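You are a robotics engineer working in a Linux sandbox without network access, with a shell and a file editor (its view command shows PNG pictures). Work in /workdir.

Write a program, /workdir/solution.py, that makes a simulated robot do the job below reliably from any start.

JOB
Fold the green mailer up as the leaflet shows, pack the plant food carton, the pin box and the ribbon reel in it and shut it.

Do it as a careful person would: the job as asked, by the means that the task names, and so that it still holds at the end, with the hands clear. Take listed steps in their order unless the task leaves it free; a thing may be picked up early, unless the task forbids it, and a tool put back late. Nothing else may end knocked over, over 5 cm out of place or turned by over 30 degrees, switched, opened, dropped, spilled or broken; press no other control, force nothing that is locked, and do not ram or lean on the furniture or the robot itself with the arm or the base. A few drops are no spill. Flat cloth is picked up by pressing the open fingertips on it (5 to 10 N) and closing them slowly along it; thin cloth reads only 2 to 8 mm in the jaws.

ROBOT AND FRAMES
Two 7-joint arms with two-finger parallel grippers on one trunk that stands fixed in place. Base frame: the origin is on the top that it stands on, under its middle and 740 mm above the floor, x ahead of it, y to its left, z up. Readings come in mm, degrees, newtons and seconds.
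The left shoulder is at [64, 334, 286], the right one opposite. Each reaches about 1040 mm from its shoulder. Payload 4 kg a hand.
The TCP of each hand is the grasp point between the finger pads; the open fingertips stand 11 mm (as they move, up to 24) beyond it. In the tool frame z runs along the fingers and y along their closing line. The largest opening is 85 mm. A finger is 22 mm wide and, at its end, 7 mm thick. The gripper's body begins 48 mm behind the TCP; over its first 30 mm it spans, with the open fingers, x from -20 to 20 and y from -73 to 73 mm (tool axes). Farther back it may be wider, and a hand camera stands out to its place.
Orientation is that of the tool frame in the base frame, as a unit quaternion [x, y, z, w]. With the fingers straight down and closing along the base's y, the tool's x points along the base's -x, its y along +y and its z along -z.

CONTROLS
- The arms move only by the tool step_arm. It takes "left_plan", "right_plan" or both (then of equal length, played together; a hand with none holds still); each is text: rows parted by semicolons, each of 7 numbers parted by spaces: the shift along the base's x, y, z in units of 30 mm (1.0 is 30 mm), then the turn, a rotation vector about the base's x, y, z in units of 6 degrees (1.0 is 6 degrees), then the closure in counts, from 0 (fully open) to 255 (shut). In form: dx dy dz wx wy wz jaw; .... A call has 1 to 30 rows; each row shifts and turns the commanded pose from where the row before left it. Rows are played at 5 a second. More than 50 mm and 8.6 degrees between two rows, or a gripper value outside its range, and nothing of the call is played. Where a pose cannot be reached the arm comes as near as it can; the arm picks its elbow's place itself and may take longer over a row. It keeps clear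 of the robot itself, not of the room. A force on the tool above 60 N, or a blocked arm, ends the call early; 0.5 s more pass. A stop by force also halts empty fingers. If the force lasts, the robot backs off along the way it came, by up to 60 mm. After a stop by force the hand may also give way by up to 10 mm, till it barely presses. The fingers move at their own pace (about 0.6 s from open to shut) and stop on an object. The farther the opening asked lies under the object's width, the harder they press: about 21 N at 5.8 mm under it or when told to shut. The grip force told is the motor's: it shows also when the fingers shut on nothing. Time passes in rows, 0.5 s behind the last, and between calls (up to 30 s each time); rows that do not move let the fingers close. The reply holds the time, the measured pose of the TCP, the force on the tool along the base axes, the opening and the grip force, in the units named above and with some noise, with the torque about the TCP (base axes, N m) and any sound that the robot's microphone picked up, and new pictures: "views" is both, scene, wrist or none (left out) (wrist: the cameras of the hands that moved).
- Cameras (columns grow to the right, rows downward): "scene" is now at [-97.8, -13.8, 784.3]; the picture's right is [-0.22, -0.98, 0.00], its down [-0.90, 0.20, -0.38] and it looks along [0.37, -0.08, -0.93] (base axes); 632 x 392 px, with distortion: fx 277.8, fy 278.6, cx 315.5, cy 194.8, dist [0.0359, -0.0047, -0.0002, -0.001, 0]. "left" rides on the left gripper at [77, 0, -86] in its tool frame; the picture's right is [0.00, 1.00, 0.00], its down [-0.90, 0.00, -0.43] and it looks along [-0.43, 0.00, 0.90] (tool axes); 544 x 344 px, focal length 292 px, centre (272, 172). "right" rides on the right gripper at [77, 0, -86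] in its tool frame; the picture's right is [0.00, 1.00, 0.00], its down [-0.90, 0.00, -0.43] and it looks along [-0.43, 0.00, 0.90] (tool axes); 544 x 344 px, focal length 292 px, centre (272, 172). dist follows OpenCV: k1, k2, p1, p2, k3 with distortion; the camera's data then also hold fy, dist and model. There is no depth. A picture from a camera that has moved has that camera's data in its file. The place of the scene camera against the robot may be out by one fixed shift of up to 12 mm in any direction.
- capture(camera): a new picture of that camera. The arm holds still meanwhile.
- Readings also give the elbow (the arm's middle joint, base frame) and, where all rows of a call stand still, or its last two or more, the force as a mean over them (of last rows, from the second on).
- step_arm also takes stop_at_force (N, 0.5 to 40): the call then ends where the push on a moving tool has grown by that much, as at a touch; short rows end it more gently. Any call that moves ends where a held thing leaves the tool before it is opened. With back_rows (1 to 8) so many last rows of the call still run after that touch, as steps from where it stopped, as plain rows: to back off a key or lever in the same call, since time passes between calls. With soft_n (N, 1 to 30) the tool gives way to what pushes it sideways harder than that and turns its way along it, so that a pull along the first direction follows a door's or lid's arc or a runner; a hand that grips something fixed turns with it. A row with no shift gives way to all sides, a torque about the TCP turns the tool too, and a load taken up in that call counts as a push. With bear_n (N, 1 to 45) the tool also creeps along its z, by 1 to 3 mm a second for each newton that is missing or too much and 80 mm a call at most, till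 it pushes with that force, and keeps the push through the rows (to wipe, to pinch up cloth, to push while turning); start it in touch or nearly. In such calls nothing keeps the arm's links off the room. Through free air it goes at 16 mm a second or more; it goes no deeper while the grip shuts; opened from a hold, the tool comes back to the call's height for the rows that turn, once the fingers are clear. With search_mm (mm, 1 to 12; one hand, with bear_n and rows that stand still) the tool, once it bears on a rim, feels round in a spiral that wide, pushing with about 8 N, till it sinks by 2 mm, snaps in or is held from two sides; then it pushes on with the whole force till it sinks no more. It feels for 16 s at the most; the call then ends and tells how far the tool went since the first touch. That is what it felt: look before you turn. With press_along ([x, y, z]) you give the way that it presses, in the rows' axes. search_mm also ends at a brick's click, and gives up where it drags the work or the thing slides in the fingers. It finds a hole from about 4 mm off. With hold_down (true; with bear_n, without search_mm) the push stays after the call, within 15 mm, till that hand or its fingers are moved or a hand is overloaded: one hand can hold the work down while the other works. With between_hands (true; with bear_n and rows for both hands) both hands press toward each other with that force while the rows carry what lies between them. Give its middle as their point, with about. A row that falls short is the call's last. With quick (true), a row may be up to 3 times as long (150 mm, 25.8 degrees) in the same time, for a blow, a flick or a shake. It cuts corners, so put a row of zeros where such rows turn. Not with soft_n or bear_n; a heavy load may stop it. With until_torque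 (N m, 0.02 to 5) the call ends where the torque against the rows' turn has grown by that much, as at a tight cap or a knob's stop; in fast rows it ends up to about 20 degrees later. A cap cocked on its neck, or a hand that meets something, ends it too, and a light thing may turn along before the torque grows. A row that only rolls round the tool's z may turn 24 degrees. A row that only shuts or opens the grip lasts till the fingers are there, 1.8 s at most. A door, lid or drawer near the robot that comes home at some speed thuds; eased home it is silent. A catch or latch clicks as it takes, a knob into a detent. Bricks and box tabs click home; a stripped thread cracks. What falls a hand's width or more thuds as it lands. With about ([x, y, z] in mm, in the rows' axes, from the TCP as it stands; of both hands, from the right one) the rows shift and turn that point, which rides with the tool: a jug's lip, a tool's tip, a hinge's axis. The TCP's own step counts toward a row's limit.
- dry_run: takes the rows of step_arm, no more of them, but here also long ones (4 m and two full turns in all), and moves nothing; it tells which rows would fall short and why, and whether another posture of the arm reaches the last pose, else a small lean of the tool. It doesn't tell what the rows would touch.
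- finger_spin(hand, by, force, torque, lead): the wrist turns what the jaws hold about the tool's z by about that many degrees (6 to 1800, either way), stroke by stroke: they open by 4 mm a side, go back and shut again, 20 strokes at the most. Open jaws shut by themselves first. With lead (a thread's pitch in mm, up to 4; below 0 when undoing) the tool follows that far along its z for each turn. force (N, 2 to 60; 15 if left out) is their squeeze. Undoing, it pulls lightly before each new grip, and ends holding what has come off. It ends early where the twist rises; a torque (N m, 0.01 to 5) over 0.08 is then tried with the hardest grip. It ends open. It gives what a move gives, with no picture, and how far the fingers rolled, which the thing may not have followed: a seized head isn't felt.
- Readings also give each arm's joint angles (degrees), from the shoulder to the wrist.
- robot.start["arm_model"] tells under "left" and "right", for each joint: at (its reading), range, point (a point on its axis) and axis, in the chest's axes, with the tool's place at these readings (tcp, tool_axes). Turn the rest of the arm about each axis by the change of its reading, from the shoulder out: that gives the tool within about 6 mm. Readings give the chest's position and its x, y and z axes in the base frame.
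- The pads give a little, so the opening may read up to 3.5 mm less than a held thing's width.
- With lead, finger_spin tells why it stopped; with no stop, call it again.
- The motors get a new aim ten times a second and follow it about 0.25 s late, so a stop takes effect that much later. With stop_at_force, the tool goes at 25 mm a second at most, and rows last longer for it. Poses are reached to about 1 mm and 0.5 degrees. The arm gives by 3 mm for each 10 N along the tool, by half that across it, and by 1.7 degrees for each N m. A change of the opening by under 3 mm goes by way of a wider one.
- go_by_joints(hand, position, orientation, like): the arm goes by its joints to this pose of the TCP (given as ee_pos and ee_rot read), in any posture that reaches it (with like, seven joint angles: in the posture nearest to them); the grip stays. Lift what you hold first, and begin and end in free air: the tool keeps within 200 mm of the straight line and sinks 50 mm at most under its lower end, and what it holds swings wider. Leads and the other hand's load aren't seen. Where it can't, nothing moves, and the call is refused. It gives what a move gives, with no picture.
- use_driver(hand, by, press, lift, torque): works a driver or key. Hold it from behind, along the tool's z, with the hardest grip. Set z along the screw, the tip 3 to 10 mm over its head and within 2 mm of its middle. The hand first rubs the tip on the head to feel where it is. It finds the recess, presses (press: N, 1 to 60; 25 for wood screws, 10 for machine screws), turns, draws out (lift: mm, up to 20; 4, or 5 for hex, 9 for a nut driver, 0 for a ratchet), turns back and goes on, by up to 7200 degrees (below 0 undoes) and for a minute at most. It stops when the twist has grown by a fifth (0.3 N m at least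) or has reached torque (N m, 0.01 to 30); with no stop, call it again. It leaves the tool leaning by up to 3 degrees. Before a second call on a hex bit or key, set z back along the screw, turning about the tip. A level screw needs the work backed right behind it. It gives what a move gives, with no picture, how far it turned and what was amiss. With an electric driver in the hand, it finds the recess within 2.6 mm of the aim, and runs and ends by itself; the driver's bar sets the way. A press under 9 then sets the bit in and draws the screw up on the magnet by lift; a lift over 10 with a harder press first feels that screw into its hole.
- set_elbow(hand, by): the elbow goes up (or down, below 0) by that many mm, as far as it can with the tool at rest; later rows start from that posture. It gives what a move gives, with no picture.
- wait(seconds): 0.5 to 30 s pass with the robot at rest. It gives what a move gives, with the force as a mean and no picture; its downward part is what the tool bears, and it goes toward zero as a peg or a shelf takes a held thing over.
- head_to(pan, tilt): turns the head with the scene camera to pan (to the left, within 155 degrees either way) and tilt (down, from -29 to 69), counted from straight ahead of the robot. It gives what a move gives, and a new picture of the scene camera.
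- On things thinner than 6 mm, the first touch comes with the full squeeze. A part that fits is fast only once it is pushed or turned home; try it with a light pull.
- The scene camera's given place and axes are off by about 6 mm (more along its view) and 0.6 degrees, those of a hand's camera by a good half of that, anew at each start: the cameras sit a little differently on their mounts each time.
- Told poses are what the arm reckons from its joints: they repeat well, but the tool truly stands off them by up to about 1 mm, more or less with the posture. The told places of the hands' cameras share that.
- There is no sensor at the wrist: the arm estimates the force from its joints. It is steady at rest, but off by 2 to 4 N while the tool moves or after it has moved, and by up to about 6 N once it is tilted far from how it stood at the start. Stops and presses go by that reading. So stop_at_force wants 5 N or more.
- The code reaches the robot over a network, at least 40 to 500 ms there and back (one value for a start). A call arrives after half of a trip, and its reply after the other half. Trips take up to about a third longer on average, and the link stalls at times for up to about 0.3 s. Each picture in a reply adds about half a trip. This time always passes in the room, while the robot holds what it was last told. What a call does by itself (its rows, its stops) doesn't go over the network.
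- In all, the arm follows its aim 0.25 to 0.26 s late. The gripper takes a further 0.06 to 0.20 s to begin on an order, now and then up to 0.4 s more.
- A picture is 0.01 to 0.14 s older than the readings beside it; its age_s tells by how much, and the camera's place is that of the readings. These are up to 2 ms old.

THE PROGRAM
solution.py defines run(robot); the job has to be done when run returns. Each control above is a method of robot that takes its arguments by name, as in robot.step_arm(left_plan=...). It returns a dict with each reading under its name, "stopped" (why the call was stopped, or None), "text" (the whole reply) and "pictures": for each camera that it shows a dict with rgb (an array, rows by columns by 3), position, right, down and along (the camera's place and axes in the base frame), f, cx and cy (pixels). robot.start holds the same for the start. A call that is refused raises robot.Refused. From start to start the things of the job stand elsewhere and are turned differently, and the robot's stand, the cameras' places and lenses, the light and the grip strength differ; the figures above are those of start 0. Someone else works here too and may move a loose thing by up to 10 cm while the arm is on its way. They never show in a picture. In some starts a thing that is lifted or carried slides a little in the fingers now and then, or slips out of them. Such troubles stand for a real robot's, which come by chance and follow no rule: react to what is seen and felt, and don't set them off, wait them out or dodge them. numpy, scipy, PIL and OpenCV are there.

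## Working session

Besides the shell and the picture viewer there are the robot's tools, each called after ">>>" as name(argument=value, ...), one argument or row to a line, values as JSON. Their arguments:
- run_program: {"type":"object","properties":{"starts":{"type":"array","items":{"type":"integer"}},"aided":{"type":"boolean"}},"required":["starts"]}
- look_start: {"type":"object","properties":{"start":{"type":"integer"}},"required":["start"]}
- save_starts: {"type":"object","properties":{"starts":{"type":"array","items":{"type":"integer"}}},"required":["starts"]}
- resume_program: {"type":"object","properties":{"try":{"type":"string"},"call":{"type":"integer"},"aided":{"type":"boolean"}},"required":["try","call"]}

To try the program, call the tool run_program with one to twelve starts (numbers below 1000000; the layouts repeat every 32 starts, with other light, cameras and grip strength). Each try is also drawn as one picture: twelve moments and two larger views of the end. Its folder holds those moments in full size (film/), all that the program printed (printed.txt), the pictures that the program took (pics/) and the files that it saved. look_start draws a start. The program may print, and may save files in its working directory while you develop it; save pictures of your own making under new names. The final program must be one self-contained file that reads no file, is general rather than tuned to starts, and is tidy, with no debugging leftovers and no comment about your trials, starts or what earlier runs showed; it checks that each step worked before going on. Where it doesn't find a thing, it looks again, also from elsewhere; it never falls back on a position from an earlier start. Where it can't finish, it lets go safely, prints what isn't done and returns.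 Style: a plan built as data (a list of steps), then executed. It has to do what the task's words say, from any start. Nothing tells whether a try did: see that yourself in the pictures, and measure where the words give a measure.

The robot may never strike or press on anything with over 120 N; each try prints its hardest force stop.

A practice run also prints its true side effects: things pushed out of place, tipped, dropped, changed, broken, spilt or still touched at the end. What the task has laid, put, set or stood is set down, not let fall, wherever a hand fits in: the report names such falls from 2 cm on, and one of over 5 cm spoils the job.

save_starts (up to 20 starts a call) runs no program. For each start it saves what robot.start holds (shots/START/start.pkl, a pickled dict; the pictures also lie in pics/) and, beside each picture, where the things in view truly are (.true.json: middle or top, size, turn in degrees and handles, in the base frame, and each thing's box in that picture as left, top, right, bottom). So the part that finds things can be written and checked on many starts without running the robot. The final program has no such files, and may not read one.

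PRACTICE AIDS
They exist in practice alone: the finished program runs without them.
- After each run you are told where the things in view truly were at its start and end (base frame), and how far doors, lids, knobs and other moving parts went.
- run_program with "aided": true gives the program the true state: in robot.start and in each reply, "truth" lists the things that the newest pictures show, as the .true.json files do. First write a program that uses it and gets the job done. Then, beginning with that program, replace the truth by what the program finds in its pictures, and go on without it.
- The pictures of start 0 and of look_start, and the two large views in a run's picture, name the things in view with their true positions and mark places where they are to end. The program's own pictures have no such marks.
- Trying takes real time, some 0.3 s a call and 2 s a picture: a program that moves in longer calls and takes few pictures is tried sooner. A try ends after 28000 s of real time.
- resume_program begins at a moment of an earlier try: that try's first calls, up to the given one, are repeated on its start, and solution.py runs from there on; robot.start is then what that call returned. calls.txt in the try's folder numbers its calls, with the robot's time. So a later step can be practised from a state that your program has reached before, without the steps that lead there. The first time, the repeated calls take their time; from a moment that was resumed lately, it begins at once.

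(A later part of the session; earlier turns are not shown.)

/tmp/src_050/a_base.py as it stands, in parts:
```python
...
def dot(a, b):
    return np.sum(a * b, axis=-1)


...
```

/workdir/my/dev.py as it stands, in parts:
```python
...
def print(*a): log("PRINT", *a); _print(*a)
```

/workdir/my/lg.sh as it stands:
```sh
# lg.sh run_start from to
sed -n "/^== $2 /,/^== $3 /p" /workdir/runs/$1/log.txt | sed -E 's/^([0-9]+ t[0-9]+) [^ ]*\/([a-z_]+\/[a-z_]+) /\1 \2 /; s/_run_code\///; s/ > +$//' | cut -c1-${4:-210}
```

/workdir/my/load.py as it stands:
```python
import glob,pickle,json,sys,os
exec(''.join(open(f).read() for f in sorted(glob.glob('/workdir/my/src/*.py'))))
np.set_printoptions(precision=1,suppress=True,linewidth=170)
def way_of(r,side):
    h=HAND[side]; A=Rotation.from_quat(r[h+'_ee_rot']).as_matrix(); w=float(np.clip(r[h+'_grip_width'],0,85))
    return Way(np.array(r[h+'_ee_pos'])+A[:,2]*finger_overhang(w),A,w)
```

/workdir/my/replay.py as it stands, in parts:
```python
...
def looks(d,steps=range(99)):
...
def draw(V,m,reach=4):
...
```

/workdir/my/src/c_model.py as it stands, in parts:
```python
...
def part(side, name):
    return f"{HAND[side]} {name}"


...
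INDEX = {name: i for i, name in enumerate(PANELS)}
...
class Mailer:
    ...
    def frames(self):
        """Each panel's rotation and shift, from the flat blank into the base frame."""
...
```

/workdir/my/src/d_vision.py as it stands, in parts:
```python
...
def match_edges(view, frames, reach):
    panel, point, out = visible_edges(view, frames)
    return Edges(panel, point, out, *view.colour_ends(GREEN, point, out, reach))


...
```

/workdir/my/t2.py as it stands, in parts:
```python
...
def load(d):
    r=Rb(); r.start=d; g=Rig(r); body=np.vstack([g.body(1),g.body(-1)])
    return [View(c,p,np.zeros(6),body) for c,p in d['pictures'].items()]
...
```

```bash
cd /workdir && grep -B4 -A5 "PRINT" runs/055_start14/log.txt | cut -c1-230; echo ======; grep -B4 -A6 "PRINT" runs/055_start11/log.txt | cut -c1-230
```

```text
67 t131 as_main/_run_code/slide_blank/drag | l (32,151,68) F(-2,1,-1) w0 | r (51,-22,68) F(0,0,1) w0 >  @gre=207,-35,2,68,0  
  FIT 0.97 (212,-34,428) err[4.9, 1.3, 0.0] 
69 t133 n_code/slide_blank/drag/travel/fly | l (91,80,52) F(0,3,0) w0 | r (-69,8,53) F(-1,0,0) w0 >   
70 t136 as_main/_run_code/slide_blank/drag | l (83,106,7) F(0,2,0) w0 | r (-50,-3,7) F(-1,0,0) w0 >  @gre=210,-24,2,75,0 stopped in row 15 (left hand): the force on the tool passed its limit at 60 N (the readings are from after th
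PRINT slide the blank to the middle: stopped in row 15 (left hand): the force on the tool passed its limit at 60 N (the readings are from after the stop); the commanded pose is now the measured one
71 t139 n_module_as_main/_run_code/recover | l (105,53,131) F(0,1,-1) w10 (9.9 g0) >   
72 t143 n_module_as_main/_run_code/recover | r (-29,-57,130) F(0,2,0) w10 (9.9 g0) >  @gre=210,-21,2,75,0  
  FIT 0.96 (214,-20,435) err[4.5, 0.5, 0.1] 
74 t145 n_code/slide_blank/drag/travel/fly | r (-90,99,52) F(-1,1,0) w0 >   
75 t147 n_code/slide_blank/drag/travel/fly | l (50,9,53) F(0,2,0) w0 >   
======
  GOOD plant food carton (304,15,66) (301,16,66)
  GRASP plant food carton left (304,15,4) (-52,399,4,0,0,118)
16 t26 rk/transfer/pick/close_on/close_on | l (-283,147,3) F(0,0,-1) w78 >   
17 t28 rk/transfer/pick/close_on/close_on | l (-283,146,28) F(2,-1,-3) w40 >  @pla=304,14,8,64,0  
PRINT make room on the bench: the plant food carton is not in the fingers
18 t29 n_module_as_main/_run_code/recover | r (191,202,371) F(-1,-1,-1) w85 >  stopped in row 3 (left hand): the held thing left the tool; the commanded pose is now the measured one 
19 t30 as_main/_run_code/recover/put_back | l (-283,147,107) F(0,-1,-1) w0 >   
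20 t32 n_code/recover/put_back/travel/fly | l (-283,147,60) F(0,-2,0) w0 >   
21 t35 as_main/_run_code/recover/put_back | l (-282,147,15) F(0,-2,2) w0 >  stopped in row 4 (left hand): the force on the tool changed by as much as was asked; the commanded pose now lies on the row's line, as far along as the to
22 t37 _run_code/recover/put_back/release | l (-282,146,60) F(1,-1,-2) w8 >  @pla=301,16,8,64,0  
23 t42 /find/outlooks/go_aside/travel/fly | l (-703,298,370) F(1,0,-3) w85 >   
--
  GRASP plant food carton left (303,15,4) (-52,398,4,0,0,116)
32 t53 rk/transfer/pick/close_on/close_on | l (-283,146,4) F(1,-2,2) w78 >   
33 t55 rk/transfer/pick/close_on/close_on | l (-283,146,29) F(2,-1,-2) w50 >  @pla=303,14,34,64,0  
34 t60 ear_bench/park/transfer/travel/fly | l (-453,292,32) F(2,0,-1) w0 >  @pla=423,181,8,-12,0 stopped in row 18 (left hand): the held thing left the tool; the commanded pose is now the measured one 
PRINT make room on the bench: stopped in row 18 (left hand): the held thing left the tool; the commanded pose is now the measured one
35 t63 n_module_as_main/_run_code/recover | l (-452,292,143) F(1,0,-2) w10 (10.0 g0) >   
36 t64 n_module_as_main/_run_code/recover | r (192,203,374) F(-1,-1,-2) w85 >   
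37 t67 /find/outlooks/go_aside/travel/fly | l (-704,299,370) F(2,-1,-2) w85 >   
38 t69 /find/outlooks/go_aside/travel/fly | l J (0,0,0) q(-15,21,0,70,5,107,16) like(-15,0,5,16) >   
39 t70 as_main/_run_code/clear_bench/find >   
  GOOD plant food carton (419,177,168) (423,181,-12)
--
  FIT 0.93 (224,-108,388) err[-4.4, -3.1, -0.4] 
63 t138 n_code/slide_blank/drag/travel/fly | r (-91,-9,53) F(0,2,-1) w0 >   
64 t140 n_code/slide_blank/drag/travel/fly | l (70,64,52) F(-2,0,0) w0 >   
65 t144 as_main/_run_code/slide_blank/drag | l (60,100,7) F(-1,-1,0) w0 | r (-76,-12,7) F(0,1,-1) w0 >  @gre=228,-92,2,35,0 stopped in row 17 (right hand): the force on the tool passed its limit at 60 N (the readings are from afte
PRINT slide the blank to the middle: stopped in row 17 (right hand): the force on the tool passed its limit at 60 N (the readings are from after the stop); the commanded pose is now the measured one
66 t147 n_module_as_main/_run_code/recover | l (111,75,131) F(1,0,-2) w10 (10.0 g0) >   
67 t150 n_module_as_main/_run_code/recover | r (-24,-39,130) F(0,2,-2) w10 (10.0 g0) >   
  FIT 0.96 (224,-95,395) err[-4.1, -3.0, 0.2] 
69 t152 n_code/slide_blank/drag/travel/fly | l (30,100,53) F(0,-1,-2) w0 | r (-110,28,53) F(-1,0,0) w0 >   
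70 t159 as_main/_run_code/slide_blank/drag | l (-26,174,6) F(5,-3,6) w0 | r (-49,20,7) F(-5,0,8) w0 >  @gre=221,-38,2,63,0  
71 t162 as_main/_run_code/slide_blank/drag | l (-48,185,68) F(-2,0,-1) w0 | r (-23,30,68) F(1,0,-2) w0 >  @gre=215,-23,2,70,0  
--
  GRASP pin box right (110,-694,4) (-82,368,4,0,0,-120)
313 t557 ck/transfer/pick/close_on/close_on | r (-725,136,4) F(-1,0,2) w74 >   
314 t559 ck/transfer/pick/close_on/close_on | r (-725,136,29) F(1,-1,0) w44 >  @pin=109,-695,33,158,0  
315 t565 _run_code/pack/transfer/travel/fly | r (-391,-210,70) F(0,0,-1) w0 >  @pin=436,-434,8,-107,0 stopped in row 23 (right hand): the held thing left the tool; the commanded pose is now the measured one 
PRINT pack the pin box: stopped in row 23 (right hand): the held thing left the tool; the commanded pose is now the measured one
316 t566 n_module_as_main/_run_code/recover | l (418,-173,373) F(-2,3,-3) w85 >   
317 t568 n_module_as_main/_run_code/recover | r (-391,-210,143) F(0,0,-1) w10 (10.0 g0) >   
318 t572 _as_main/_run_code/look/travel/fly | l (135,-45,215) F(-1,3,0) w85 | r (-136,-45,215) F(0,0,0) w85 >   
319 t574 _as_main/_run_code/look/travel/fly | l J (0,0,0) q(31,6,0,117,-4,62,-30) like(32,0,-4,-31) >   
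320 t575 _as_main/_run_code/look/travel/fly | r J (0,0,0) q(8,15,-40,110,5,63,-50) like(9,-41,8,-53) >   
321 t577 _as_main/_run_code/look/travel/fly | r J (0,0,0) q(23,12,-21,110,0,63,-43) like(25,-20,2,-46) >   
```

View /workdir/runs/055_start11/film.png

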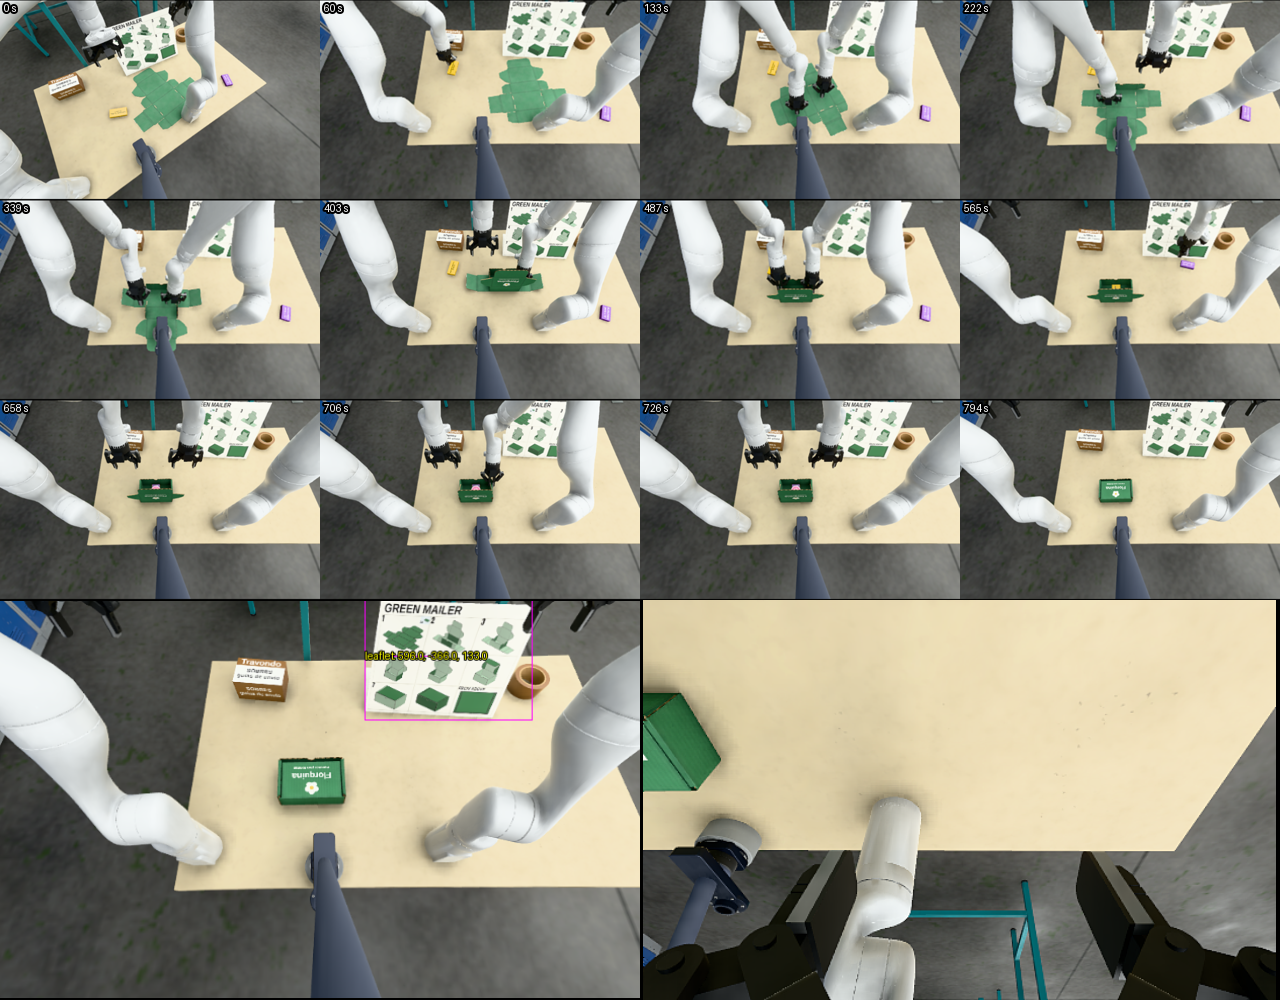

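```bash
cd /workdir && grep -l "PRINT slide the blank to the middle: stopped" runs/*/log.txt; for f in $(grep -l "PRINT slide the blank to the middle: stopped" runs/0[45]*/log.txt); do echo $f; grep -B4 "PRINT slide the blank to the middle: stopped" $f | cut -c1-220; done; grep -c "slide_blank/drag |" runs/05[15]*/log.txt | awk -F: '{s+=$2} END {print s}'
```

```text
runs/049_start21/log.txt
runs/050_start10/log.txt
runs/055_start11/log.txt
runs/055_start14/log.txt
runs/049_start21/log.txt
34 t86 as_main/_run_code/slide_blank/drag | l (-89,224,68) F(-2,1,2) w0 | r (71,97,68) F(2,-1,-2) w0 >   
  FIT 0.93 (232,-294,393) err[-1.6, 0.9, 0.2] 
36 t89 n_code/slide_blank/drag/travel/fly | l (71,28,53) F(0,0,2) w0 | r (-71,-44,53) F(1,0,0) w0 >   
37 t92 as_main/_run_code/slide_blank/drag | l (67,48,7) F(1,1,3) w0 | r (-62,-41,7) F(0,-1,-1) w0 >  @gre=233,-289,2,36,0 stopped in row 12 (right hand): the force on the tool passed its limit at 60 N (the readings are f
PRINT slide the blank to the middle: stopped in row 12 (right hand): the force on the tool passed its limit at 60 N (the readings are from after the stop); the commanded pose is now the measured one
runs/050_start10/log.txt
== 2 slide the blank to the middle (call 40, cpu 6)
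  FIT 0.05 (133,156,280) err[47.4, -9.6, -6.6] 
  FIT 0.95 (86,169,287) err[0.4, 2.9, 0.4] 
42 t74 n_code/slide_blank/drag/travel/fly | l (-17,168,54) F(1,1,0) w0 | r (101,62,81) F(-2,2,10) w10 (9.6 g0) >  @gre=26,210,2,-44,0 @lea=477,244,135,-150,1 stopped in row 17 (right hand): the arm was blocked (hand on s
PRINT slide the blank to the middle: stopped in row 17 (right hand): the arm was blocked (hand on something outside); the commanded pose is now the measured one
runs/055_start11/log.txt
  FIT 0.93 (224,-108,388) err[-4.4, -3.1, -0.4] 
63 t138 n_code/slide_blank/drag/travel/fly | r (-91,-9,53) F(0,2,-1) w0 >   
64 t140 n_code/slide_blank/drag/travel/fly | l (70,64,52) F(-2,0,0) w0 >   
65 t144 as_main/_run_code/slide_blank/drag | l (60,100,7) F(-1,-1,0) w0 | r (-76,-12,7) F(0,1,-1) w0 >  @gre=228,-92,2,35,0 stopped in row 17 (right hand): the force on the tool passed its limit at 60 N (the readings are
PRINT slide the blank to the middle: stopped in row 17 (right hand): the force on the tool passed its limit at 60 N (the readings are from after the stop); the commanded pose is now the measured one
runs/055_start14/log.txt
67 t131 as_main/_run_code/slide_blank/drag | l (32,151,68) F(-2,1,-1) w0 | r (51,-22,68) F(0,0,1) w0 >  @gre=207,-35,2,68,0  
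  FIT 0.97 (212,-34,428) err[4.9, 1.3, 0.0] 
69 t133 n_code/slide_blank/drag/travel/fly | l (91,80,52) F(0,3,0) w0 | r (-69,8,53) F(-1,0,0) w0 >   
70 t136 as_main/_run_code/slide_blank/drag | l (83,106,7) F(0,2,0) w0 | r (-50,-3,7) F(-1,0,0) w0 >  @gre=210,-24,2,75,0 stopped in row 15 (left hand): the force on the tool passed its limit at 60 N (the readings are fro
PRINT slide the blank to the middle: stopped in row 15 (left hand): the force on the tool passed its limit at 60 N (the readings are from after the stop); the commanded pose is now the measured one
211
```

```bash
cd /workdir && cat my/src/c_model.py; sed -n 296,306p my/src/g_job.py
```

```text
# ---------------------------------------------------------------- the things' shapes

UNKNOWN, TABLE, GREEN, YELLOW, PURPLE, PINK, FLOOR, CLUTTER = range(8)

Panel = namedtuple("Panel", "parent hinge out outline")


def part(side, name):
    return f"{HAND[side]} {name}"


def mirrored(*half):
    return list(half) + [(-x, y) for x, y in reversed(half)]


def side_panels(s):
    """The panels on one side, as they lie in the flat blank."""
    def strip(x0, x1, y0, y1):
        return [(x0, -y0), (x1, -y1), (x1, y1), (x0, y0)]

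    ear = [(90, 59.5), (140, 59.5), (140, 107), (118, 121), (90, 123)]
    wing = [(82, 129), (102, 134), (122, 149), (141, 173), (141, 205), (82, 227)]
    panels = {
        "front ear": ("front wall", 90, [(x, -y) for x, y in ear]),
        "back ear": ("back wall", 90, ear),
        "outer wall": ("floor", 93.2, strip(93.2, 162.2, 56.5, 56.5)),
        "wall top": (part(s, "outer wall"), 162.2, strip(162.2, 169.2, 52.5, 52.5)),
        "inner wall": (part(s, "wall top"), 169.2, strip(169.2, 235, 52.5, 50)),
        "wing": ("lid", 82, wing)}
    return {part(s, name): Panel(parent, (s * x, 0), (s, 0), [(s * u, v) for u, v in outline])
            for name, (parent, x, outline) in panels.items()}


PANELS = {
    "floor": Panel(None, (0, 0), (0, 1), mirrored((93.2, -56.5), (93.2, 56.5))),
    "front wall": Panel("floor", (0, -56.5), (0, -1), mirrored((90, -125.5), (90, -56.5))),
    "back wall": Panel("floor", (0, 56.5), (0, 1), mirrored((90, 56.5), (90, 125.6))),
    "lid": Panel("back wall", (0, 125.6), (0, 1), mirrored((82, 125.6), (82, 235.2))),
    "tuck": Panel("lid", (0, 235.2), (0, 1), mirrored((77, 235.2), (77, 281), (72, 292), (61, 297))),
    **side_panels(1), **side_panels(-1)}
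INDEX = {name: i for i, name in enumerate(PANELS)}


class Blank:
    """Tables of the flat blank: its hinges, the bounds of its panels, and points on edges and faces."""

    def __init__(self):
        self.hinges = np.array([(*panel.hinge, 1.5) for panel in PANELS.values()])
        self.axes = np.cross([(*panel.out, 0) for panel in PANELS.values()], UP)
        self.carried_by = np.eye(len(PANELS), dtype=bool)
        self.bounds = np.tile(vec(0, 0, 1e3), (len(PANELS), 8, 1))
        edges = []
        for i, panel in enumerate(PANELS.values()):
            if panel.parent:
                self.carried_by[i] |= self.carried_by[INDEX[panel.parent]]
            corners = np.array(panel.outline, float)
            for k, (a, b) in enumerate(zip(corners, np.roll(corners, -1, axis=0))):
                out = unit(vec(b[1] - a[1], a[0] - b[0]))
                out *= np.sign(out @ (a - corners.mean(axis=0)))
                self.bounds[i, k] = (*out, out @ a)
                count = int(norm(b - a) / 7.5)
                edges += [(i, *(a + (b - a) * (n + 0.5) / count), 1.5, *out, 0) for n in range(count)]
        edges = np.array(edges)
        self.edge_panel, self.edge_point, self.edge_out = edges[:, 0].astype(int), edges[:, 1:4], edges[:, 4:]
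        self.edge_is_cut = self.depth(self.edge_point + self.edge_out).max(axis=1) < 0
        grid = np.mgrid[-230:231:20, -117:297:18, 3:4].reshape(3, -1).T.astype(float)
        self.face_point = grid[self.depth(grid).max(axis=1) >= 0]
        self.face_panel = self.depth(self.face_point).argmax(axis=1)

    def depth(self, points):
        """How far each point lies within each panel; points may be given for each panel."""
        points = points.reshape(len(points), -1, 1, 3)
        return (self.bounds[..., 2] - points[..., 0] * self.bounds[..., 0]
                - points[..., 1] * self.bounds[..., 1]).min(axis=-1)

    def margin(self, points):
        """How far each point lies within the blank's outline (below 0: outside it)."""
        distance = norm(points[:, None, :2] - self.edge_point[self.edge_is_cut, :2]).min(axis=1)
        return np.where(self.depth(points).max(axis=1) >= 0, distance, -distance)


BLANK = Blank()


class Mailer:
    """Where the mailer lies, how far each crease is folded, and how sure each of those angles is."""

    def __init__(self, place=(0, 0, 0), folds=()):
        self.place = vec(*place)
        self.angles = vec(*(dict(folds).get(name, 0) for name in PANELS))
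        self.doubt = np.full(len(PANELS), 0.3)
        self.doubt[INDEX["floor"]] = 0.01

    def __getitem__(self, name):
        return self.angles[INDEX[name]]

    def expect(self, name, angle, doubt=5.0):
        self.angles[INDEX[name]], self.doubt[INDEX[name]] = angle, doubt

    def frames(self):
        """Each panel's rotation and shift, from the flat blank into the base frame."""
        folds = turn(BLANK.axes * self.angles[:, None])
        rotations, shifts = [about_z(self.place[2])], [vec(*self.place[:2], 0)]
        for panel, fold, hinge in list(zip(PANELS.values(), folds, BLANK.hinges))[1:]:
            rotation, shift = rotations[INDEX[panel.parent]], shifts[INDEX[panel.parent]]
            rotations.append(rotation @ fold)
            shifts.append(shift + rotation @ (hinge - fold @ hinge))
        return np.array(rotations), np.array(shifts)

    def surface(self):
        """Points on its faces and along its cut edges."""
        rotations, shifts = self.frames()
        panel = np.concatenate([BLANK.face_panel, BLANK.edge_panel[BLANK.edge_is_cut]])
        points = np.vstack([BLANK.face_point, BLANK.edge_point[BLANK.edge_is_cut]])
        return apply(rotations[panel], points) + shifts[panel]


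def range_to_card(frames, eye, points):
    """How far from the eye the ray through each point first meets a panel."""
    rotations, shifts = frames
    origin = apply(rotations.transpose(0, 2, 1), eye - shifts)
    rays = np.einsum("pji,nj->npi", rotations, unit(points - eye))
    reach = (1.5 - origin[:, 2]) / np.where(abs(rays[..., 2]) < 1e-6, 1e-6, rays[..., 2])
    hit = (reach > 0) & (BLANK.depth(origin + rays * reach[..., None]) > -0.5)
    return np.where(hit, reach, np.inf).min(axis=1)


class Good(namedtuple("Good", "name colour length width level")):
    """One of the things to pack, and the height at which it is to lie in the box.
    Its frame lies under its middle, X along its length."""

    HEIGHT = 16.0

    @property
    def is_round(self):
        return self.length == self.width

    def turn_between(self, old, new):
        return 0.0 if self.is_round else wrap(new[2] - old[2], 180)

    def has_moved(self, old, new, leeway):
        return norm(new[:2] - old[:2]) > leeway or abs(self.turn_between(old, new)) > 12

    def rim(self):
        """Points round the coloured part of its top, and their outward directions."""
        if self.is_round:
            out = np.array([about_z(angle)[:, 0] for angle in range(0, 360, 12)])
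            return 0.42 * self.width * out + self.HEIGHT * UP, out
        half = vec(self.length, self.width, 0) / 2
        sides = [(about_z(angle), t) for angle in range(0, 360, 90) for t in np.linspace(-0.85, 0.85, 9)]
        return (np.array([axes @ vec(1, t, 0) * half for axes, t in sides]) + self.HEIGHT * UP,
                np.array([axes[:, 0] for axes, _ in sides]))

    def top(self):
        return np.vstack([self.rim()[0] * vec(k, k, 1) for k in (0.45, 0.7, 0.92)])


GOODS = (Good("plant food carton", YELLOW, 100, 50, 3), Good("pin box", PURPLE, 85, 45, 19),
         Good("ribbon reel", PINK, 54, 54, 35))


        around = grip.but(width=good.width + 3, squeeze=False, rows=2)
        self.rig.move({side: [around, grip.but(rows=2), grip.shifted(z=25, rows=2)]})
        self.loads[side] = [grip.shifted(z=z) for z in (60, 25, 12, -1)]
        del self.lying[good]
        self.check_load(good, side)

    def check_load(self, good, side):
        if abs(self.rig.reading(side, "grip_width") - good.width) > 8:
            raise Trouble(f"the {good.name} is not in the fingers")

    def put(self, side, ways):
```

```bash
cd /workdir && sh my/lg.sh 055_start15 19 25 190 | grep -v " J " | head -70
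```

```text
== 19 fold the first wing in (call 347, cpu 20)
348 t693 travel/fly | l (90,-45,99) F(1,1,2) w30
349 t696 keep_hold/take_hold | l (90,-25,45) F(2,1,3) w30
350 t699 keep_hold/take_hold | l (90,-25,44) F(3,1,12) w10 (9.6 g28) >  @pin=247,27,27,-179,0  
351 t701 travel/fly | (l F(3,2,12)) | r (-169,78,122) F(2,2,0) w0
352 t703 fold_wing | (l F(6,1,11)) | r (-147,79,124) F(-10,4,4) w0 >  @gre=241,32,2,88,0 @pla=243,32,11,-2,0 @pin=243,32,27,178,0 @rib=243,31,43,-142,0 RW=8  
353 t705 fold_wing | (l F(5,1,10)) | r (-117,27,123) F(-2,1,1) w0 >  @pla=245,31,11,-1,0 RW=66  
354 t707 fold_wing | (l F(5,0,10)) | r (-47,40,122) F(0,1,-1) w0 >  @gre=243,30,2,90,0 @pin=246,30,27,180,0 @rib=246,29,43,-140,0 RW=148 L=-3  
355 t711 fold_wing | (l F(3,1,10)) | r (-39,65,122) F(-1,-1,0) w0 >  RW=172 L=-9  
356 t713 fold_wing | (l F(4,1,10)) | r (-129,4,123) F(1,1,-2) w0 >  @pla=246,29,11,0,0 RW=98  
357 t715 travel/fly | (l F(3,1,9)) | r (-135,-45,215) F(-1,1,0) w85 >  @pin=246,29,27,-180,0 L=-2  
  FIT 0.87 (241,30,90) err[-2.3, 0.7, 0.1] 
== 20 fold the second wing in (call 361, cpu 20)
362 t721 keep_hold/let_go | l (89,-47,100) F(1,1,2) w30 >  @gre=244,28,2,90,0 @rib=246,27,43,-140,0 LWT=87  
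363 t722 travel/fly | l (135,-45,215) F(1,1,1) w85
  FIT 0.83 (242,29,90) err[-2.1, 0.8, 0.0] 
367 t726 travel/fly | r (-90,-45,100) F(1,1,0) w30
368 t729 keep_hold/take_hold | r (-90,-24,45) F(0,3,0) w30
369 t731 keep_hold/take_hold | r (-90,-25,44) F(0,3,10) w10 (9.6 g28)
370 t733 travel/fly | l (169,78,122) F(2,1,2) w0 | (r F(-1,3,10))
371 t735 fold_wing | l (147,80,123) F(11,3,8) w0 | (r F(-5,3,11)) >  @gre=240,25,2,93,0 @pla=243,25,11,2,0 @pin=243,24,27,-177,0 @rib=243,24,43,-138,0 LW=5  
372 t737 fold_wing | l (116,28,122) F(3,0,3) w0 | (r F(-2,2,9)) >  LW=66  
373 t739 fold_wing | l (47,42,122) F(2,1,1) w0 | (r F(-2,2,10)) >  @gre=243,26,2,91,0 @pla=245,26,11,1,0 @pin=245,26,27,-179,0 @rib=245,25,43,-139,0 LW=148  
374 t743 fold_wing | l (39,66,122) F(2,-1,1) w0 | (r F(-1,2,10)) >  LW=172 L=-9  
375 t745 fold_wing | l (129,5,122) F(2,2,2) w0 | (r F(-1,2,9)) >  LW=98  
376 t747 travel/fly | l (135,-45,215) F(2,1,2) w85 | (r F(-1,2,9)) >  L=-2  
  FIT 0.84 (241,27,91) err[-2.0, 0.3, -0.5] LW=68/98
380 t751 travel/fly | l (169,79,121) F(2,1,3) w0 | (r F(-1,3,8)) >  @gre=243,28,2,91,0  
381 t753 fold_wing | l (117,36,121) F(1,2,3) w0 | (r F(-1,1,8))
382 t755 fold_wing | l (47,40,122) F(2,1,2) w0 | (r F(0,2,9)) >  LW=154  
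383 t759 fold_wing | l (38,66,122) F(2,-1,1) w0 | (r F(-1,3,9)) >  @pla=245,28,11,1,0 @rib=244,27,43,-139,0 LW=172 L=-11  
384 t761 fold_wing | l (129,5,122) F(1,1,1) w0 | (r F(0,2,8)) >  @pin=245,28,27,-179,0 LW=102  
385 t762 travel/fly | l (135,-45,215) F(1,1,2) w85 | (r F(-1,1,11)) >  L=-2  
  FIT 0.84 (241,27,91) err[-2.3, -1.0, -0.2] 
== 21 press the side walls home (call 388, cpu 21)
389 t767 keep_hold/let_go | r (-88,-45,100) F(1,2,-1) w30 >  RWT=86  
390 t768 travel/fly | r (-135,-45,215) F(2,2,-1) w85
  FIT 0.86 (241,28,90) err[-1.7, -0.4, 0.4] 
394 t772 travel/fly | l (89,-21,103) F(1,1,2) w0 >  [89.6 86.9 92.5 tabX 85.5 z 2.9]  
395 t774 seat_sides | l (89,-20,75) F(2,3,20) w0 >  [90.0 86.9 92.5 tabX 85.5 z 2.9]  
396 t775 seat_sides/press | l (89,-20,75) F(1,4,32) w0 >  [90.2 87.7 91.8 tabX 85.6 z 2.8]  
397 t776 seat_sides | l (89,-20,103) F(1,2,2) w0 >  [89.6 87.6 91.8 tabX 85.5 z 2.9]  
398 t778 travel/fly | l (136,-45,215) F(0,2,2) w85 >  [89.6 87.6 91.8 tabX 85.5 z 2.9]  
  FIT 0.84 (241,27,90) err[-1.7, -0.7, 0.3] L=-5/-1
402 t781 travel/fly | r (-88,-20,102) F(1,1,1) w0 >  [89.6 85.6 93.8 tabX 85.5 z 3.1]  
403 t783 seat_sides | r (-89,-20,75) F(-2,3,17) w0 >  [90.3 85.6 93.8 tabX 85.5 z 3.0]  
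404 t784 seat_sides/press | r (-89,-20,75) F(-3,5,30) w0 >  [90.4 85.7 93.8 tabX 85.6 z 3.0]  
405 t786 seat_sides | r (-90,-20,103) F(3,3,0) w0 >  [89.6 85.6 93.8 tabX 85.5 z 3.1]  
406 t788 travel/fly | r (-136,-45,215) F(2,0,-1) w85 >  [89.6 85.6 93.8 tabX 85.5 z 3.1]  
  FIT 0.83 (241,27,90) err[-1.9, -1.1, 0.2] BW=86/84 L=-5/-1 LWT=91/88 LIW=95/92 RWT=89/86
== 22 fold the tuck flap (call 409, cpu 22)
410 t791 travel/fly | r (-126,0,92) F(3,1,1) w80
413 t796 keep_hold/take_hold | r (-127,0,61) F(0,2,-1) w80
414 t798 keep_hold/take_hold | r (-126,0,53) F(-1,2,11) w82
415 t800 keep_hold/press | r (-127,-1,51) F(-1,2,18) w84
416 t804 travel/fly | l (25,79,269) F(1,2,1) w60 | (r F(-1,1,17))
418 t808 fold_tuck | l (25,78,214) F(-1,0,2) w3 | (r F(-1,2,19)) >  T=7  
419 t813 fold_tuck | l (25,75,191) F(3,-1,4) w3 | (r F(0,2,17)) >  @rib=244,28,43,-139,0 T=78 L=-15  
420 t816 fold_tuck | l (25,16,252) F(0,2,2) w30 | (r F(1,1,17)) >  T=40 L=1  
421 t820 travel/fly | l (135,-45,216) F(1,2,2) w85 | (r F(0,1,17))
  FIT 0.89 (241,28,91) err[-1.4, -1.1, -0.2] LWT=91/88 LIW=95/92 RWT=89/86
== 23 shut the lid (call 424, cpu 23)
425 t823 keep_hold/press | r (-127,1,51) F(-1,2,21) w84
426 t826 travel/fly | l (10,30,265) F(0,1,2) w0 | (r F(0,1,20))
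428 t830 shut_lid | l (10,100,172) F(2,3,2) w0 | (r F(-1,2,20))
429 t832 shut_lid | l (10,45,169) F(0,3,2) w20 | (r F(0,2,21)) >  L=22 BW=87  
430 t833 shut_lid | l (10,-39,137) F(0,2,2) w55 | (r F(1,1,22)) >  @gre=243,30,2,90,0 @rib=246,28,43,-140,0 T=44 L=50  
431 t835 shut_lid | l (10,-23,112) F(2,-2,6) w52 | (r F(-1,2,20)) >  T=105 L=54  
432 t836 shut_lid | l (11,-28,94) F(1,0,4) w52 | (r F(0,2,20)) >  L=65  
433 t838 shut_lid | l (10,-25,77) F(0,1,5) w52 | (r F(0,2,21)) >  L=89 T=88  
```

```bash
cd /workdir && cat my/src/d_vision.py; cat my/replay.py
```

```text
# ---------------------------------------------------------------- seeing

BEIGE = np.float32([200, 178, 138])

# For each colour, a mix of the channels that is high on it and nought on the table and in its shadows.
TINT = {GREEN: (-0.645, 1, -0.355), YELLOW: (0.33, 0.4, -1), PURPLE: (0.645, -1, 0.355), PINK: (0.645, -1, 0.355)}


def table_colour(rgb):
    hue, saturation, value = cv2.split(cv2.cvtColor(rgb / 255, cv2.COLOR_RGB2HSV))
    beige = (hue > 24) & (hue < 64) & (saturation > 0.15) & (saturation < 0.42) & (value > 0.45)
    if beige.sum() < 500:
        return BEIGE
    return np.median(rgb[beige & (value > 0.75 * np.percentile(value[beige], 90))], axis=0)


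def colour_labels(rgb):
    """What each pixel shows, in a picture that is balanced so that the table is BEIGE."""
    hue, saturation, value = cv2.split(cv2.cvtColor(rgb / BEIGE[0], cv2.COLOR_RGB2HSV))
    labels = np.full(hue.shape, UNKNOWN, np.uint8)
    labels[(saturation < 0.3) & (value < 0.62)] = FLOOR
    labels[(saturation < 0.19) & (value > 0.8)] = CLUTTER
    labels[(hue > 10) & (hue < 35) & (saturation > 0.48) & (value > 0.3)] = CLUTTER
    labels[(hue > 26) & (hue < 62) & (saturation > 0.22) & (saturation < 0.41) & (value > 0.66)] = TABLE
    labels[(hue > 35) & (hue < 62) & (saturation > np.interp(value, [0.5, 0.9], [0.65, 0.42])) & (value > 0.45)] = YELLOW
    labels[(hue > 90) & (hue < 162) & (saturation > 0.2) & (value > 0.15)] = GREEN
    labels[(hue > 250) & (hue < 316) & (saturation > 0.2) & (value > 0.25)] = PURPLE
    labels[((hue > 322) | (hue < 4)) & (saturation > 0.24) & (value > 0.4)] = PINK
    return labels


class View:
    """One picture. Its mount (a shift and a small turn, in the camera's axes) corrects the
    camera's told place; the array is shared by all pictures of that camera."""

    def __init__(self, camera, picture, mount, arms):
        self.camera, self.mount, self.arms = camera, mount, arms
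        self.told_eye = np.array(picture["position"], float)
        self.told_axes = np.array([picture["right"], picture["down"], picture["along"]], float)
        self.focal = vec(picture["f"], picture.get("fy", picture["f"]))
        self.centre = vec(picture["cx"], picture["cy"])
        self.distortion = picture.get("dist", np.zeros(5))
        rgb = cv2.GaussianBlur(np.asarray(picture["rgb"], np.float32), (0, 0), 0.7)
        self.rgb = rgb * (BEIGE / table_colour(rgb))
        self.labels = colour_labels(self.rgb)
        self.size = vec(rgb.shape[1], rgb.shape[0])

    @property
    def eye(self):
        return self.told_eye + self.mount[:3] @ self.told_axes

    @property
    def axes(self):
        return turn(self.mount[3:]).T @ self.told_axes

    def project(self, points):
        """Pixels of base points; those that cannot be in the picture come far outside it."""
        local = (points - self.eye) @ self.axes.T
        x, y = np.moveaxis(local[..., :2] / np.maximum(local[..., 2:], 1.0), -1, 0)
        k1, k2, p1, p2, k3 = self.distortion
        r2 = x * x + y * y
        radial = 1 + r2 * (k1 + r2 * (k2 + r2 * k3))
        bent = np.stack([x * radial + 2 * p1 * x * y + p2 * (r2 + 2 * x * x),
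                         y * radial + 2 * p2 * x * y + p1 * (r2 + 2 * y * y)], axis=-1)
        return np.where((r2 < 3)[..., None], bent * self.focal + self.centre, -1e3)

    def within(self, pixels, border=0):
        return ((pixels >= border) & (pixels <= self.size - 1 - border)).all(axis=-1)

    def label_at(self, points):
        pixels = self.project(points)
        column, row = np.moveaxis(np.clip(np.rint(pixels), 0, self.size - 1).astype(int), -1, 0)
        return np.where(self.within(pixels), self.labels[row, column], UNKNOWN)

    def hidden(self, points, margin=0.0, trunk=TRUNK):
        """Whether the robot stands between the camera and each point."""
        balls = np.vstack([self.arms, trunk])
        balls = balls[norm(balls[:, :3] - self.eye) > balls[:, 3] + 15]
        centres = balls[:, :3] - self.eye
        radii = balls[:, 3] + margin * np.minimum(norm(centres) / 300, 1)
        along = unit(points - self.eye) @ centres.T
        between = (along > 0) & (along < norm(points - self.eye)[..., None] + radii / 2)
        return (between & (dot(centres, centres) - along ** 2 < radii ** 2)).any(axis=-1)

    def colour_ends(self, colour, points, out, reach):
        """Look along out, within reach mm of each point, for where a colour ends. Gives the
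        pixels per mm there, how many mm farther out it ends, and whether an end was found."""
        if not len(points):
            return np.zeros(0), np.zeros(0), np.zeros(0, bool)
        pixels = self.project(points)
        outward = self.project(points + out) - pixels
        scale = norm(outward)
        window = np.clip(reach * scale, 1.5, 30)
        steps = np.arange(-np.ceil(window.max()) - 3, np.ceil(window.max()) + 3.1, 0.5)
        lines = np.float32(pixels[:, None] + steps[:, None] * unit(outward)[:, None])
        profile = cv2.remap(self.rgb, lines, None, cv2.INTER_LINEAR, borderMode=cv2.BORDER_REPLICATE) @ TINT[colour]
        inner, outer, offset = profile[:, 2:-8], profile[:, 8:-2], abs(steps[5:-5]) / window[:, None]
        score = np.where(offset <= 1, (inner - 1.8 * np.maximum(outer, 0)) * (1 - 0.4 * offset), 0)
        near = score.argmax(axis=1)[:, None] + np.arange(10)
        fall = np.take_along_axis(-np.diff(profile, axis=1), near, axis=1)
        fall = np.maximum(fall - 0.4 * fall.max(axis=1, keepdims=True), 1e-6)
        shift = dot(fall, steps[near] + 0.25) / fall.sum(axis=1)
        return scale, shift / scale, (score.max(axis=1) > 8) & (abs(shift) <= window)


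Edges = namedtuple("Edges", "panel point out scale shift found")


def visible_edges(view, frames):
    """Points of the mailer's edges at which green should end in this view: their panel,
    their place and their outward direction across the line of sight."""
    eye = view.eye
    panel, is_cut = BLANK.edge_panel, BLANK.edge_is_cut
    rotations = frames[0][panel]
    middle = apply(rotations, BLANK.edge_point) + frames[1][panel]
    in_plane = apply(rotations, BLANK.edge_out)
    face = rotations[:, :, 2] * np.sign(dot(eye - middle, rotations[:, :, 2]))[:, None]
    out = unit(np.cross(np.cross(face, in_plane), middle - eye))
    out *= np.sign(dot(out, in_plane))[:, None]
    point = middle + 1.5 * np.where(is_cut[:, None], face, out)
    pixels = view.project(point)
    scale = norm(view.project(point + out) - pixels)
    keep = view.within(pixels, 6) & (dot(out, in_plane) > 0.2) & ~view.hidden(point, 3)
    panel, is_cut, face, point, out, scale = (a[keep] for a in (panel, is_cut, face, point, out, scale))
    if keep.any():
        in_front = range_to_card(frames, eye, point - out * (2 / scale)[:, None]) > norm(point - eye) - 8
        behind = range_to_card(frames, eye, point + out * (3 / scale + 1)[:, None])
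        rim_shows = is_cut & (-3 * dot(face, out) * scale > 1.8) & (behind > norm(point - eye) - 8)
        keep = in_front & (np.isinf(behind) | rim_shows)
        panel, point, out = panel[keep], point[keep], out[keep]
    return panel, point, out


def match_edges(view, frames, reach):
    panel, point, out = visible_edges(view, frames)
    return Edges(panel, point, out, *view.colour_ends(GREEN, point, out, reach))


def edge_weights(scale, shift, reach):
    noise = np.hypot(0.6, 0.8 / scale)
    return noise ** -2.0 / (1 + (shift / np.maximum(noise, reach / 3)) ** 2) ** 2


def fit_mailer(mailer, views, reaches=(14, 10, 7, 5, 4, 3, 3), calibrate=False):
    """Bring the mailer's place and creases (with calibrate, also the cameras' mounts) into
    line with the edges in the views. Gives the share of its edges that were found."""
    mounts = {view.camera: view.mount for view in views} if calibrate else {}
    expected = mailer.angles.copy()
    leeway = np.concatenate([vec(50, 50, 20), mailer.doubt]
                            + [vec(3, 3, 4, 0.3, 0.3, 0.3) * (2 if name == "scene" else 1) for name in mounts])
    for reach in reaches:
        frames = mailer.frames()
        axes, hinges = apply(frames[0], BLANK.axes), apply(frames[0], BLANK.hinges) + frames[1]
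        normal = np.diag(leeway ** -2.0)
        pull = normal @ np.concatenate([np.zeros(3), expected - mailer.angles, *(-m for m in mounts.values())])
        found = []
        for view in views:
            edges = match_edges(view, frames, reach)
            found.extend(edges.found)
            panel, point, out, scale, shift, _ = (a[edges.found] for a in edges)
            lever = np.radians(dot(np.cross(axes, point[:, None] - hinges), out[:, None]))
            swing = np.radians(np.cross(point - frames[1][0], out)[:, 2:])
            camera = -np.hstack([out @ view.told_axes.T,
                                 np.radians(np.cross(point - view.eye, out)) @ view.told_axes.T])
            slopes = np.hstack([out[:, :2], swing, lever * BLANK.carried_by[panel]]
                               + [camera * (name == view.camera) for name in mounts])
            weight = edge_weights(scale, shift, reach)
            normal += slopes.T @ (slopes * weight[:, None])
            pull += slopes.T @ (weight * shift)
        change = np.linalg.solve(normal, pull)
        mailer.place = mailer.place + change[:3]
        mailer.angles = mailer.angles + change[3:3 + len(PANELS)]
        for mount, step in zip(mounts.values(), change[3 + len(PANELS):].reshape(-1, 6)):
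            mount += step
    return np.mean(found) if len(found) >= 20 else 0.0


def choose_angles(mailer, views, names, options):
    """Set some creases to those of the optional angles that the edges in the views bear out best."""
    creases = [INDEX[name] for name in names]

    def support(angles):
        mailer.angles[creases] = angles
        matches = [match_edges(view, mailer.frames(), 4) for view in views]
        return sum(dot(edges.found * np.exp(-(edges.shift / 4) ** 2) - 0.3, np.minimum(edges.scale, 1))
                   for edges in matches)

    mailer.angles[creases] = max(options, key=support)
    mailer.doubt[creases] = 5.0


def search_colour(views, colour, shape, centre, span, yaws):
    """The place, within span mm of a centre and at one of the yaws, where a shape's points cover most of a colour."""
    cell = 6
    levels, level = np.unique(np.rint(shape[:, 2] / 8) * 8, return_inverse=True)
    inner, rim = span // cell, int(norm(shape[:, :2]).max() / cell) + 1
    offsets = np.mgrid[-inner - rim:inner + rim + 1, -inner - rim:inner + rim + 1, 0:1][..., 0]
    ground = np.moveaxis(offsets, 0, -1) * cell + vec(*centre[:2], 0)
    worth = np.zeros(CLUTTER + 1, np.float32)
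    worth[[colour, TABLE]] = 1, -1
    evidence = [sum(worth[view.label_at(ground + UP * z)] for view in views) for z in levels]
    size, best = 2 * inner + 1, []
    for yaw in yaws:
        cells = np.rint(shape @ about_z(yaw).T / cell).astype(int)[:, :2] + rim
        total = sum(evidence[k][i:i + size, j:j + size] for (i, j), k in zip(cells, level))
        total = cv2.GaussianBlur(total, (0, 0), 1.0)
        peak = np.array(np.unravel_index(total.argmax(), total.shape))
        best.append((total.max(), *(centre[:2] + (peak - inner) * cell), yaw))
    return vec(*max(best)[1:])


def find_good(good, views, centre, span, base=0.0):
    """The place of a good that lies flat at this height within span mm of a centre, or None."""
    place = search_colour(views, good.colour, good.top() + UP * base, centre, span,
                          [0] if good.is_round else range(0, 180, 10))
    rim, rim_out = good.rim()
    for reach in (16, 12, 9, 6, 5, 5):
        normal, pull, found = np.diag(vec(30, 30, 30) ** -2), np.zeros(3), []
        for view in views:
            point, level_out = to_base(place, rim) + UP * base, rim_out @ about_z(place[2]).T
            if not good.is_round:
                point[dot(level_out, view.eye - point) > 0, 2] = base
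            out = unit(np.cross(np.cross(UP, level_out), point - view.eye))
            out *= np.sign(dot(out, level_out))[:, None]
            keep = view.within(view.project(point), 6) & ~view.hidden(point)
            scale, shift, seen = view.colour_ends(good.colour, point[keep], out[keep], reach)
            slopes = np.hstack([out[:, :2], np.radians(np.cross(point - vec(*place[:2], 0), out)[:, 2:])])[keep]
            weight = edge_weights(scale, shift, reach) * seen
            normal += slopes.T @ (slopes * weight[:, None])
            pull += slopes.T @ (weight * shift)
            found.append(seen.sum() / len(rim))
        place = place + np.linalg.solve(normal, pull)
    return place if max(found) > 0.6 and coverage(good, views, place, base) > 0.35 else None


def coverage(good, views, place, base=0.0):
    """The share of a good's top that shows its colour, if it lies at this place."""
    return max((view.label_at(to_base(place, good.top()) + UP * base) == good.colour).mean() for view in views)


"""exec after load.py: looks(run_dir) -> [(step, L, views)], picture files by call"""
from PIL import Image
def pic(f): p=json.load(open(f[:-3]+'json')); p['rgb']=np.array(Image.open(f).convert('RGB')); return p
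def files(d):
    N=[int(l.split()[0]) for l in open(d+'/calls.txt') if l.split()[-1] in('capture','head_to')]
    return dict(zip(N,[f for f in sorted(glob.glob(d+'/pics/*.png')) if '/000_' not in f]))
def looks(d,steps=range(99)):
    S=pickle.load(open(d+'/state.pkl','rb')); F=files(d); last=None; starts={k:pickle.loads(v)['n'] for k,v in S['states'].items()}
    for L in S['looks']:
        if L['n']==last: continue
        last=L['n']; step=max(k for k,n in starts.items() if n<last)
        if step in steps:
            m=Mailer(); m.place,m.angles,m.doubt=map(np.copy,L['before']); t=Mailer()
            if L['true']: t.place,t.angles=L['true']
            yield step,last,m,t,[View(c,pic(F[n]),mo,a) for c,n,mo,a in L['views']]
def draw(V,m,reach=4):
    ims=[]
    for v in V:
        im=cv2.resize(np.uint8(np.clip(v.rgb,0,255))[...,::-1],None,fx=2,fy=2); e=match_edges(v,m.frames(),reach); P=v.project(e.point)*2+0.5
        for p,f,s in zip(P,e.found,e.shift): cv2.circle(im,tuple(np.int32(np.rint(p)).tolist()),2,(255,255,0) if f else (0,0,255),-1)
        if v.camera=='scene': c=np.int32(v.project(to_base(m.place,vec(0,30,40)))*2)+400; im=cv2.copyMakeBorder(im,400,400,400,400,0)[c[1]-140:c[1]+140,c[0]-220:c[0]+220]
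        ims.append(cv2.resize(im,(544,344),interpolation=cv2.INTER_AREA))
    return np.hstack(ims)
```

```bash
cd /workdir && cat > my/t14.py <<'E'
exec(open('/workdir/my/load.py').read()); exec(open('/workdir/my/replay.py').read())
import sys
def support(m,views,name,a):
    m.angles[INDEX[name]]=a
    return [dot(e.found*np.exp(-(e.shift/4)**2)-0.3,np.minimum(e.scale,1)) for e in (match_edges(v,m.frames(),4) for v in views)]
A=np.arange(-16,125,7)
for d in sorted(glob.glob('/workdir/runs/055_*')):
    for step,n,m,t,V in looks(d,(19,20)):
        w=part(-1 if step==19 else 1,'wing')
        if t[w]<80: continue
        s=np.array([support(m,V,w,a) for a in A]); tot=s.sum(1); good=A>=88
        print(d[-8:],step,n,'true',round(t[w]),'best',A[tot.argmax()],'margin',round(tot[good].max()-tot[~good].max(),1),'alt',A[~good][tot[~good].argmax()],'dplace',(m.place-t.place).round(1),'lid',round(m['lid']+m['back wall']-t['lid']-t['back wall'],1))
        if d.endswith('15') and step==20 and t[w]<100:
            m.angles[INDEX[w]]=68; a=draw(V,m); m.angles[INDEX[w]]=96; cv2.imwrite('/workdir/my/a.png',np.vstack([a,draw(V,m)]))
E
python3 my/t14.py
```

```text
5_start0 19 317 true 98 best 103 margin 5.2 alt 68 dplace [-2.  -1.7  0.3] lid 0.9
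5_start0 20 335 true 98 best 103 margin 6.3 alt 75 dplace [-0.3  1.3 -0.7] lid -0.1
_start10 19 344 true 98 best 96 margin 13.0 alt 75 dplace [ 0.1 -1.   0.9] lid -0.5
_start10 20 362 true 98 best 96 margin 10.9 alt 75 dplace [-1.2  1.  -0.3] lid -0.9
_start11 19 383 true 98 best 103 margin 11.8 alt 75 dplace [-2.  -0.9  0.3] lid 0.4
_start11 20 401 true 98 best 103 margin 10.3 alt 75 dplace [-1.8  0.3  0. ] lid -0.6
_start14 19 358 true 98 best 103 margin 11.9 alt 75 dplace [-0.3 -0.7  0.6] lid 0.1
_start14 20 376 true 98 best 96 margin 11.0 alt 75 dplace [-1.9 -0.1  0.3] lid -0.4
_start15 19 361 true 98 best 96 margin 14.6 alt 75 dplace [-0.3 -0.5  0.3] lid 0.1
_start15 20 379 true 98 best 68 margin -0.7 alt 68 dplace [-1.1  1.8 -1. ] lid -0.6
_start15 20 388 true 102 best 103 margin 11.7 alt 75 dplace [-2.  -0.7 -0.5] lid -0.8
_start17 19 340 true 99 best 103 margin 11.1 alt 75 dplace [-2.2 -0.3  1.1] lid -0.3
_start17 20 358 true 99 best 103 margin 9.8 alt 75 dplace [-1.2  0.4 -0. ] lid -0.2
_start21 19 329 true 98 best 103 margin 9.7 alt 75 dplace [-0.8 -1.1  0.3] lid -0.1
_start21 20 347 true 98 best 96 margin 11.1 alt 75 dplace [-1.8 -0.2 -0.3] lid -0.2
_start23 19 324 true 98 best 96 margin 11.1 alt 82 dplace [-1.4 -0.7  0.2] lid 1.1
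_start23 20 342 true 98 best 68 margin -2.9 alt 68 dplace [-1.5  0.9 -0.9] lid 0.6
_start23 20 351 true 102 best 103 margin 12.7 alt 75 dplace [-1.3 -1.  -0.1] lid 0.2
_start26 19 331 true 98 best 103 margin 11.3 alt 75 dplace [-1.1 -1.7  0.3] lid -0.6
_start26 20 349 true 98 best 103 margin 5.8 alt 82 dplace [-1.7  1.3 -0.2] lid -1.0
5_start3 19 329 true 98 best 103 margin 12.6 alt 75 dplace [-2.8 -0.7  0.5] lid 0.8
5_start3 20 347 true 98 best 103 margin 7.0 alt 68 dplace [-1.3  0.5 -0.5] lid 0.2
5_start6 19 381 true 98 best 96 margin 13.5 alt 75 dplace [-0.8 -1.4  0.2] lid 0.2
5_start6 20 399 true 98 best 96 margin 11.3 alt 75 dplace [-1.9 -0.4  0.1] lid 0.0
5_start7 19 344 true 98 best 103 margin 12.6 alt 82 dplace [-1.9 -0.7  1. ] lid 0.6
5_start7 20 362 true 98 best 103 margin 9.0 alt 75 dplace [-0.5  1.  -0.3] lid -0.1
```

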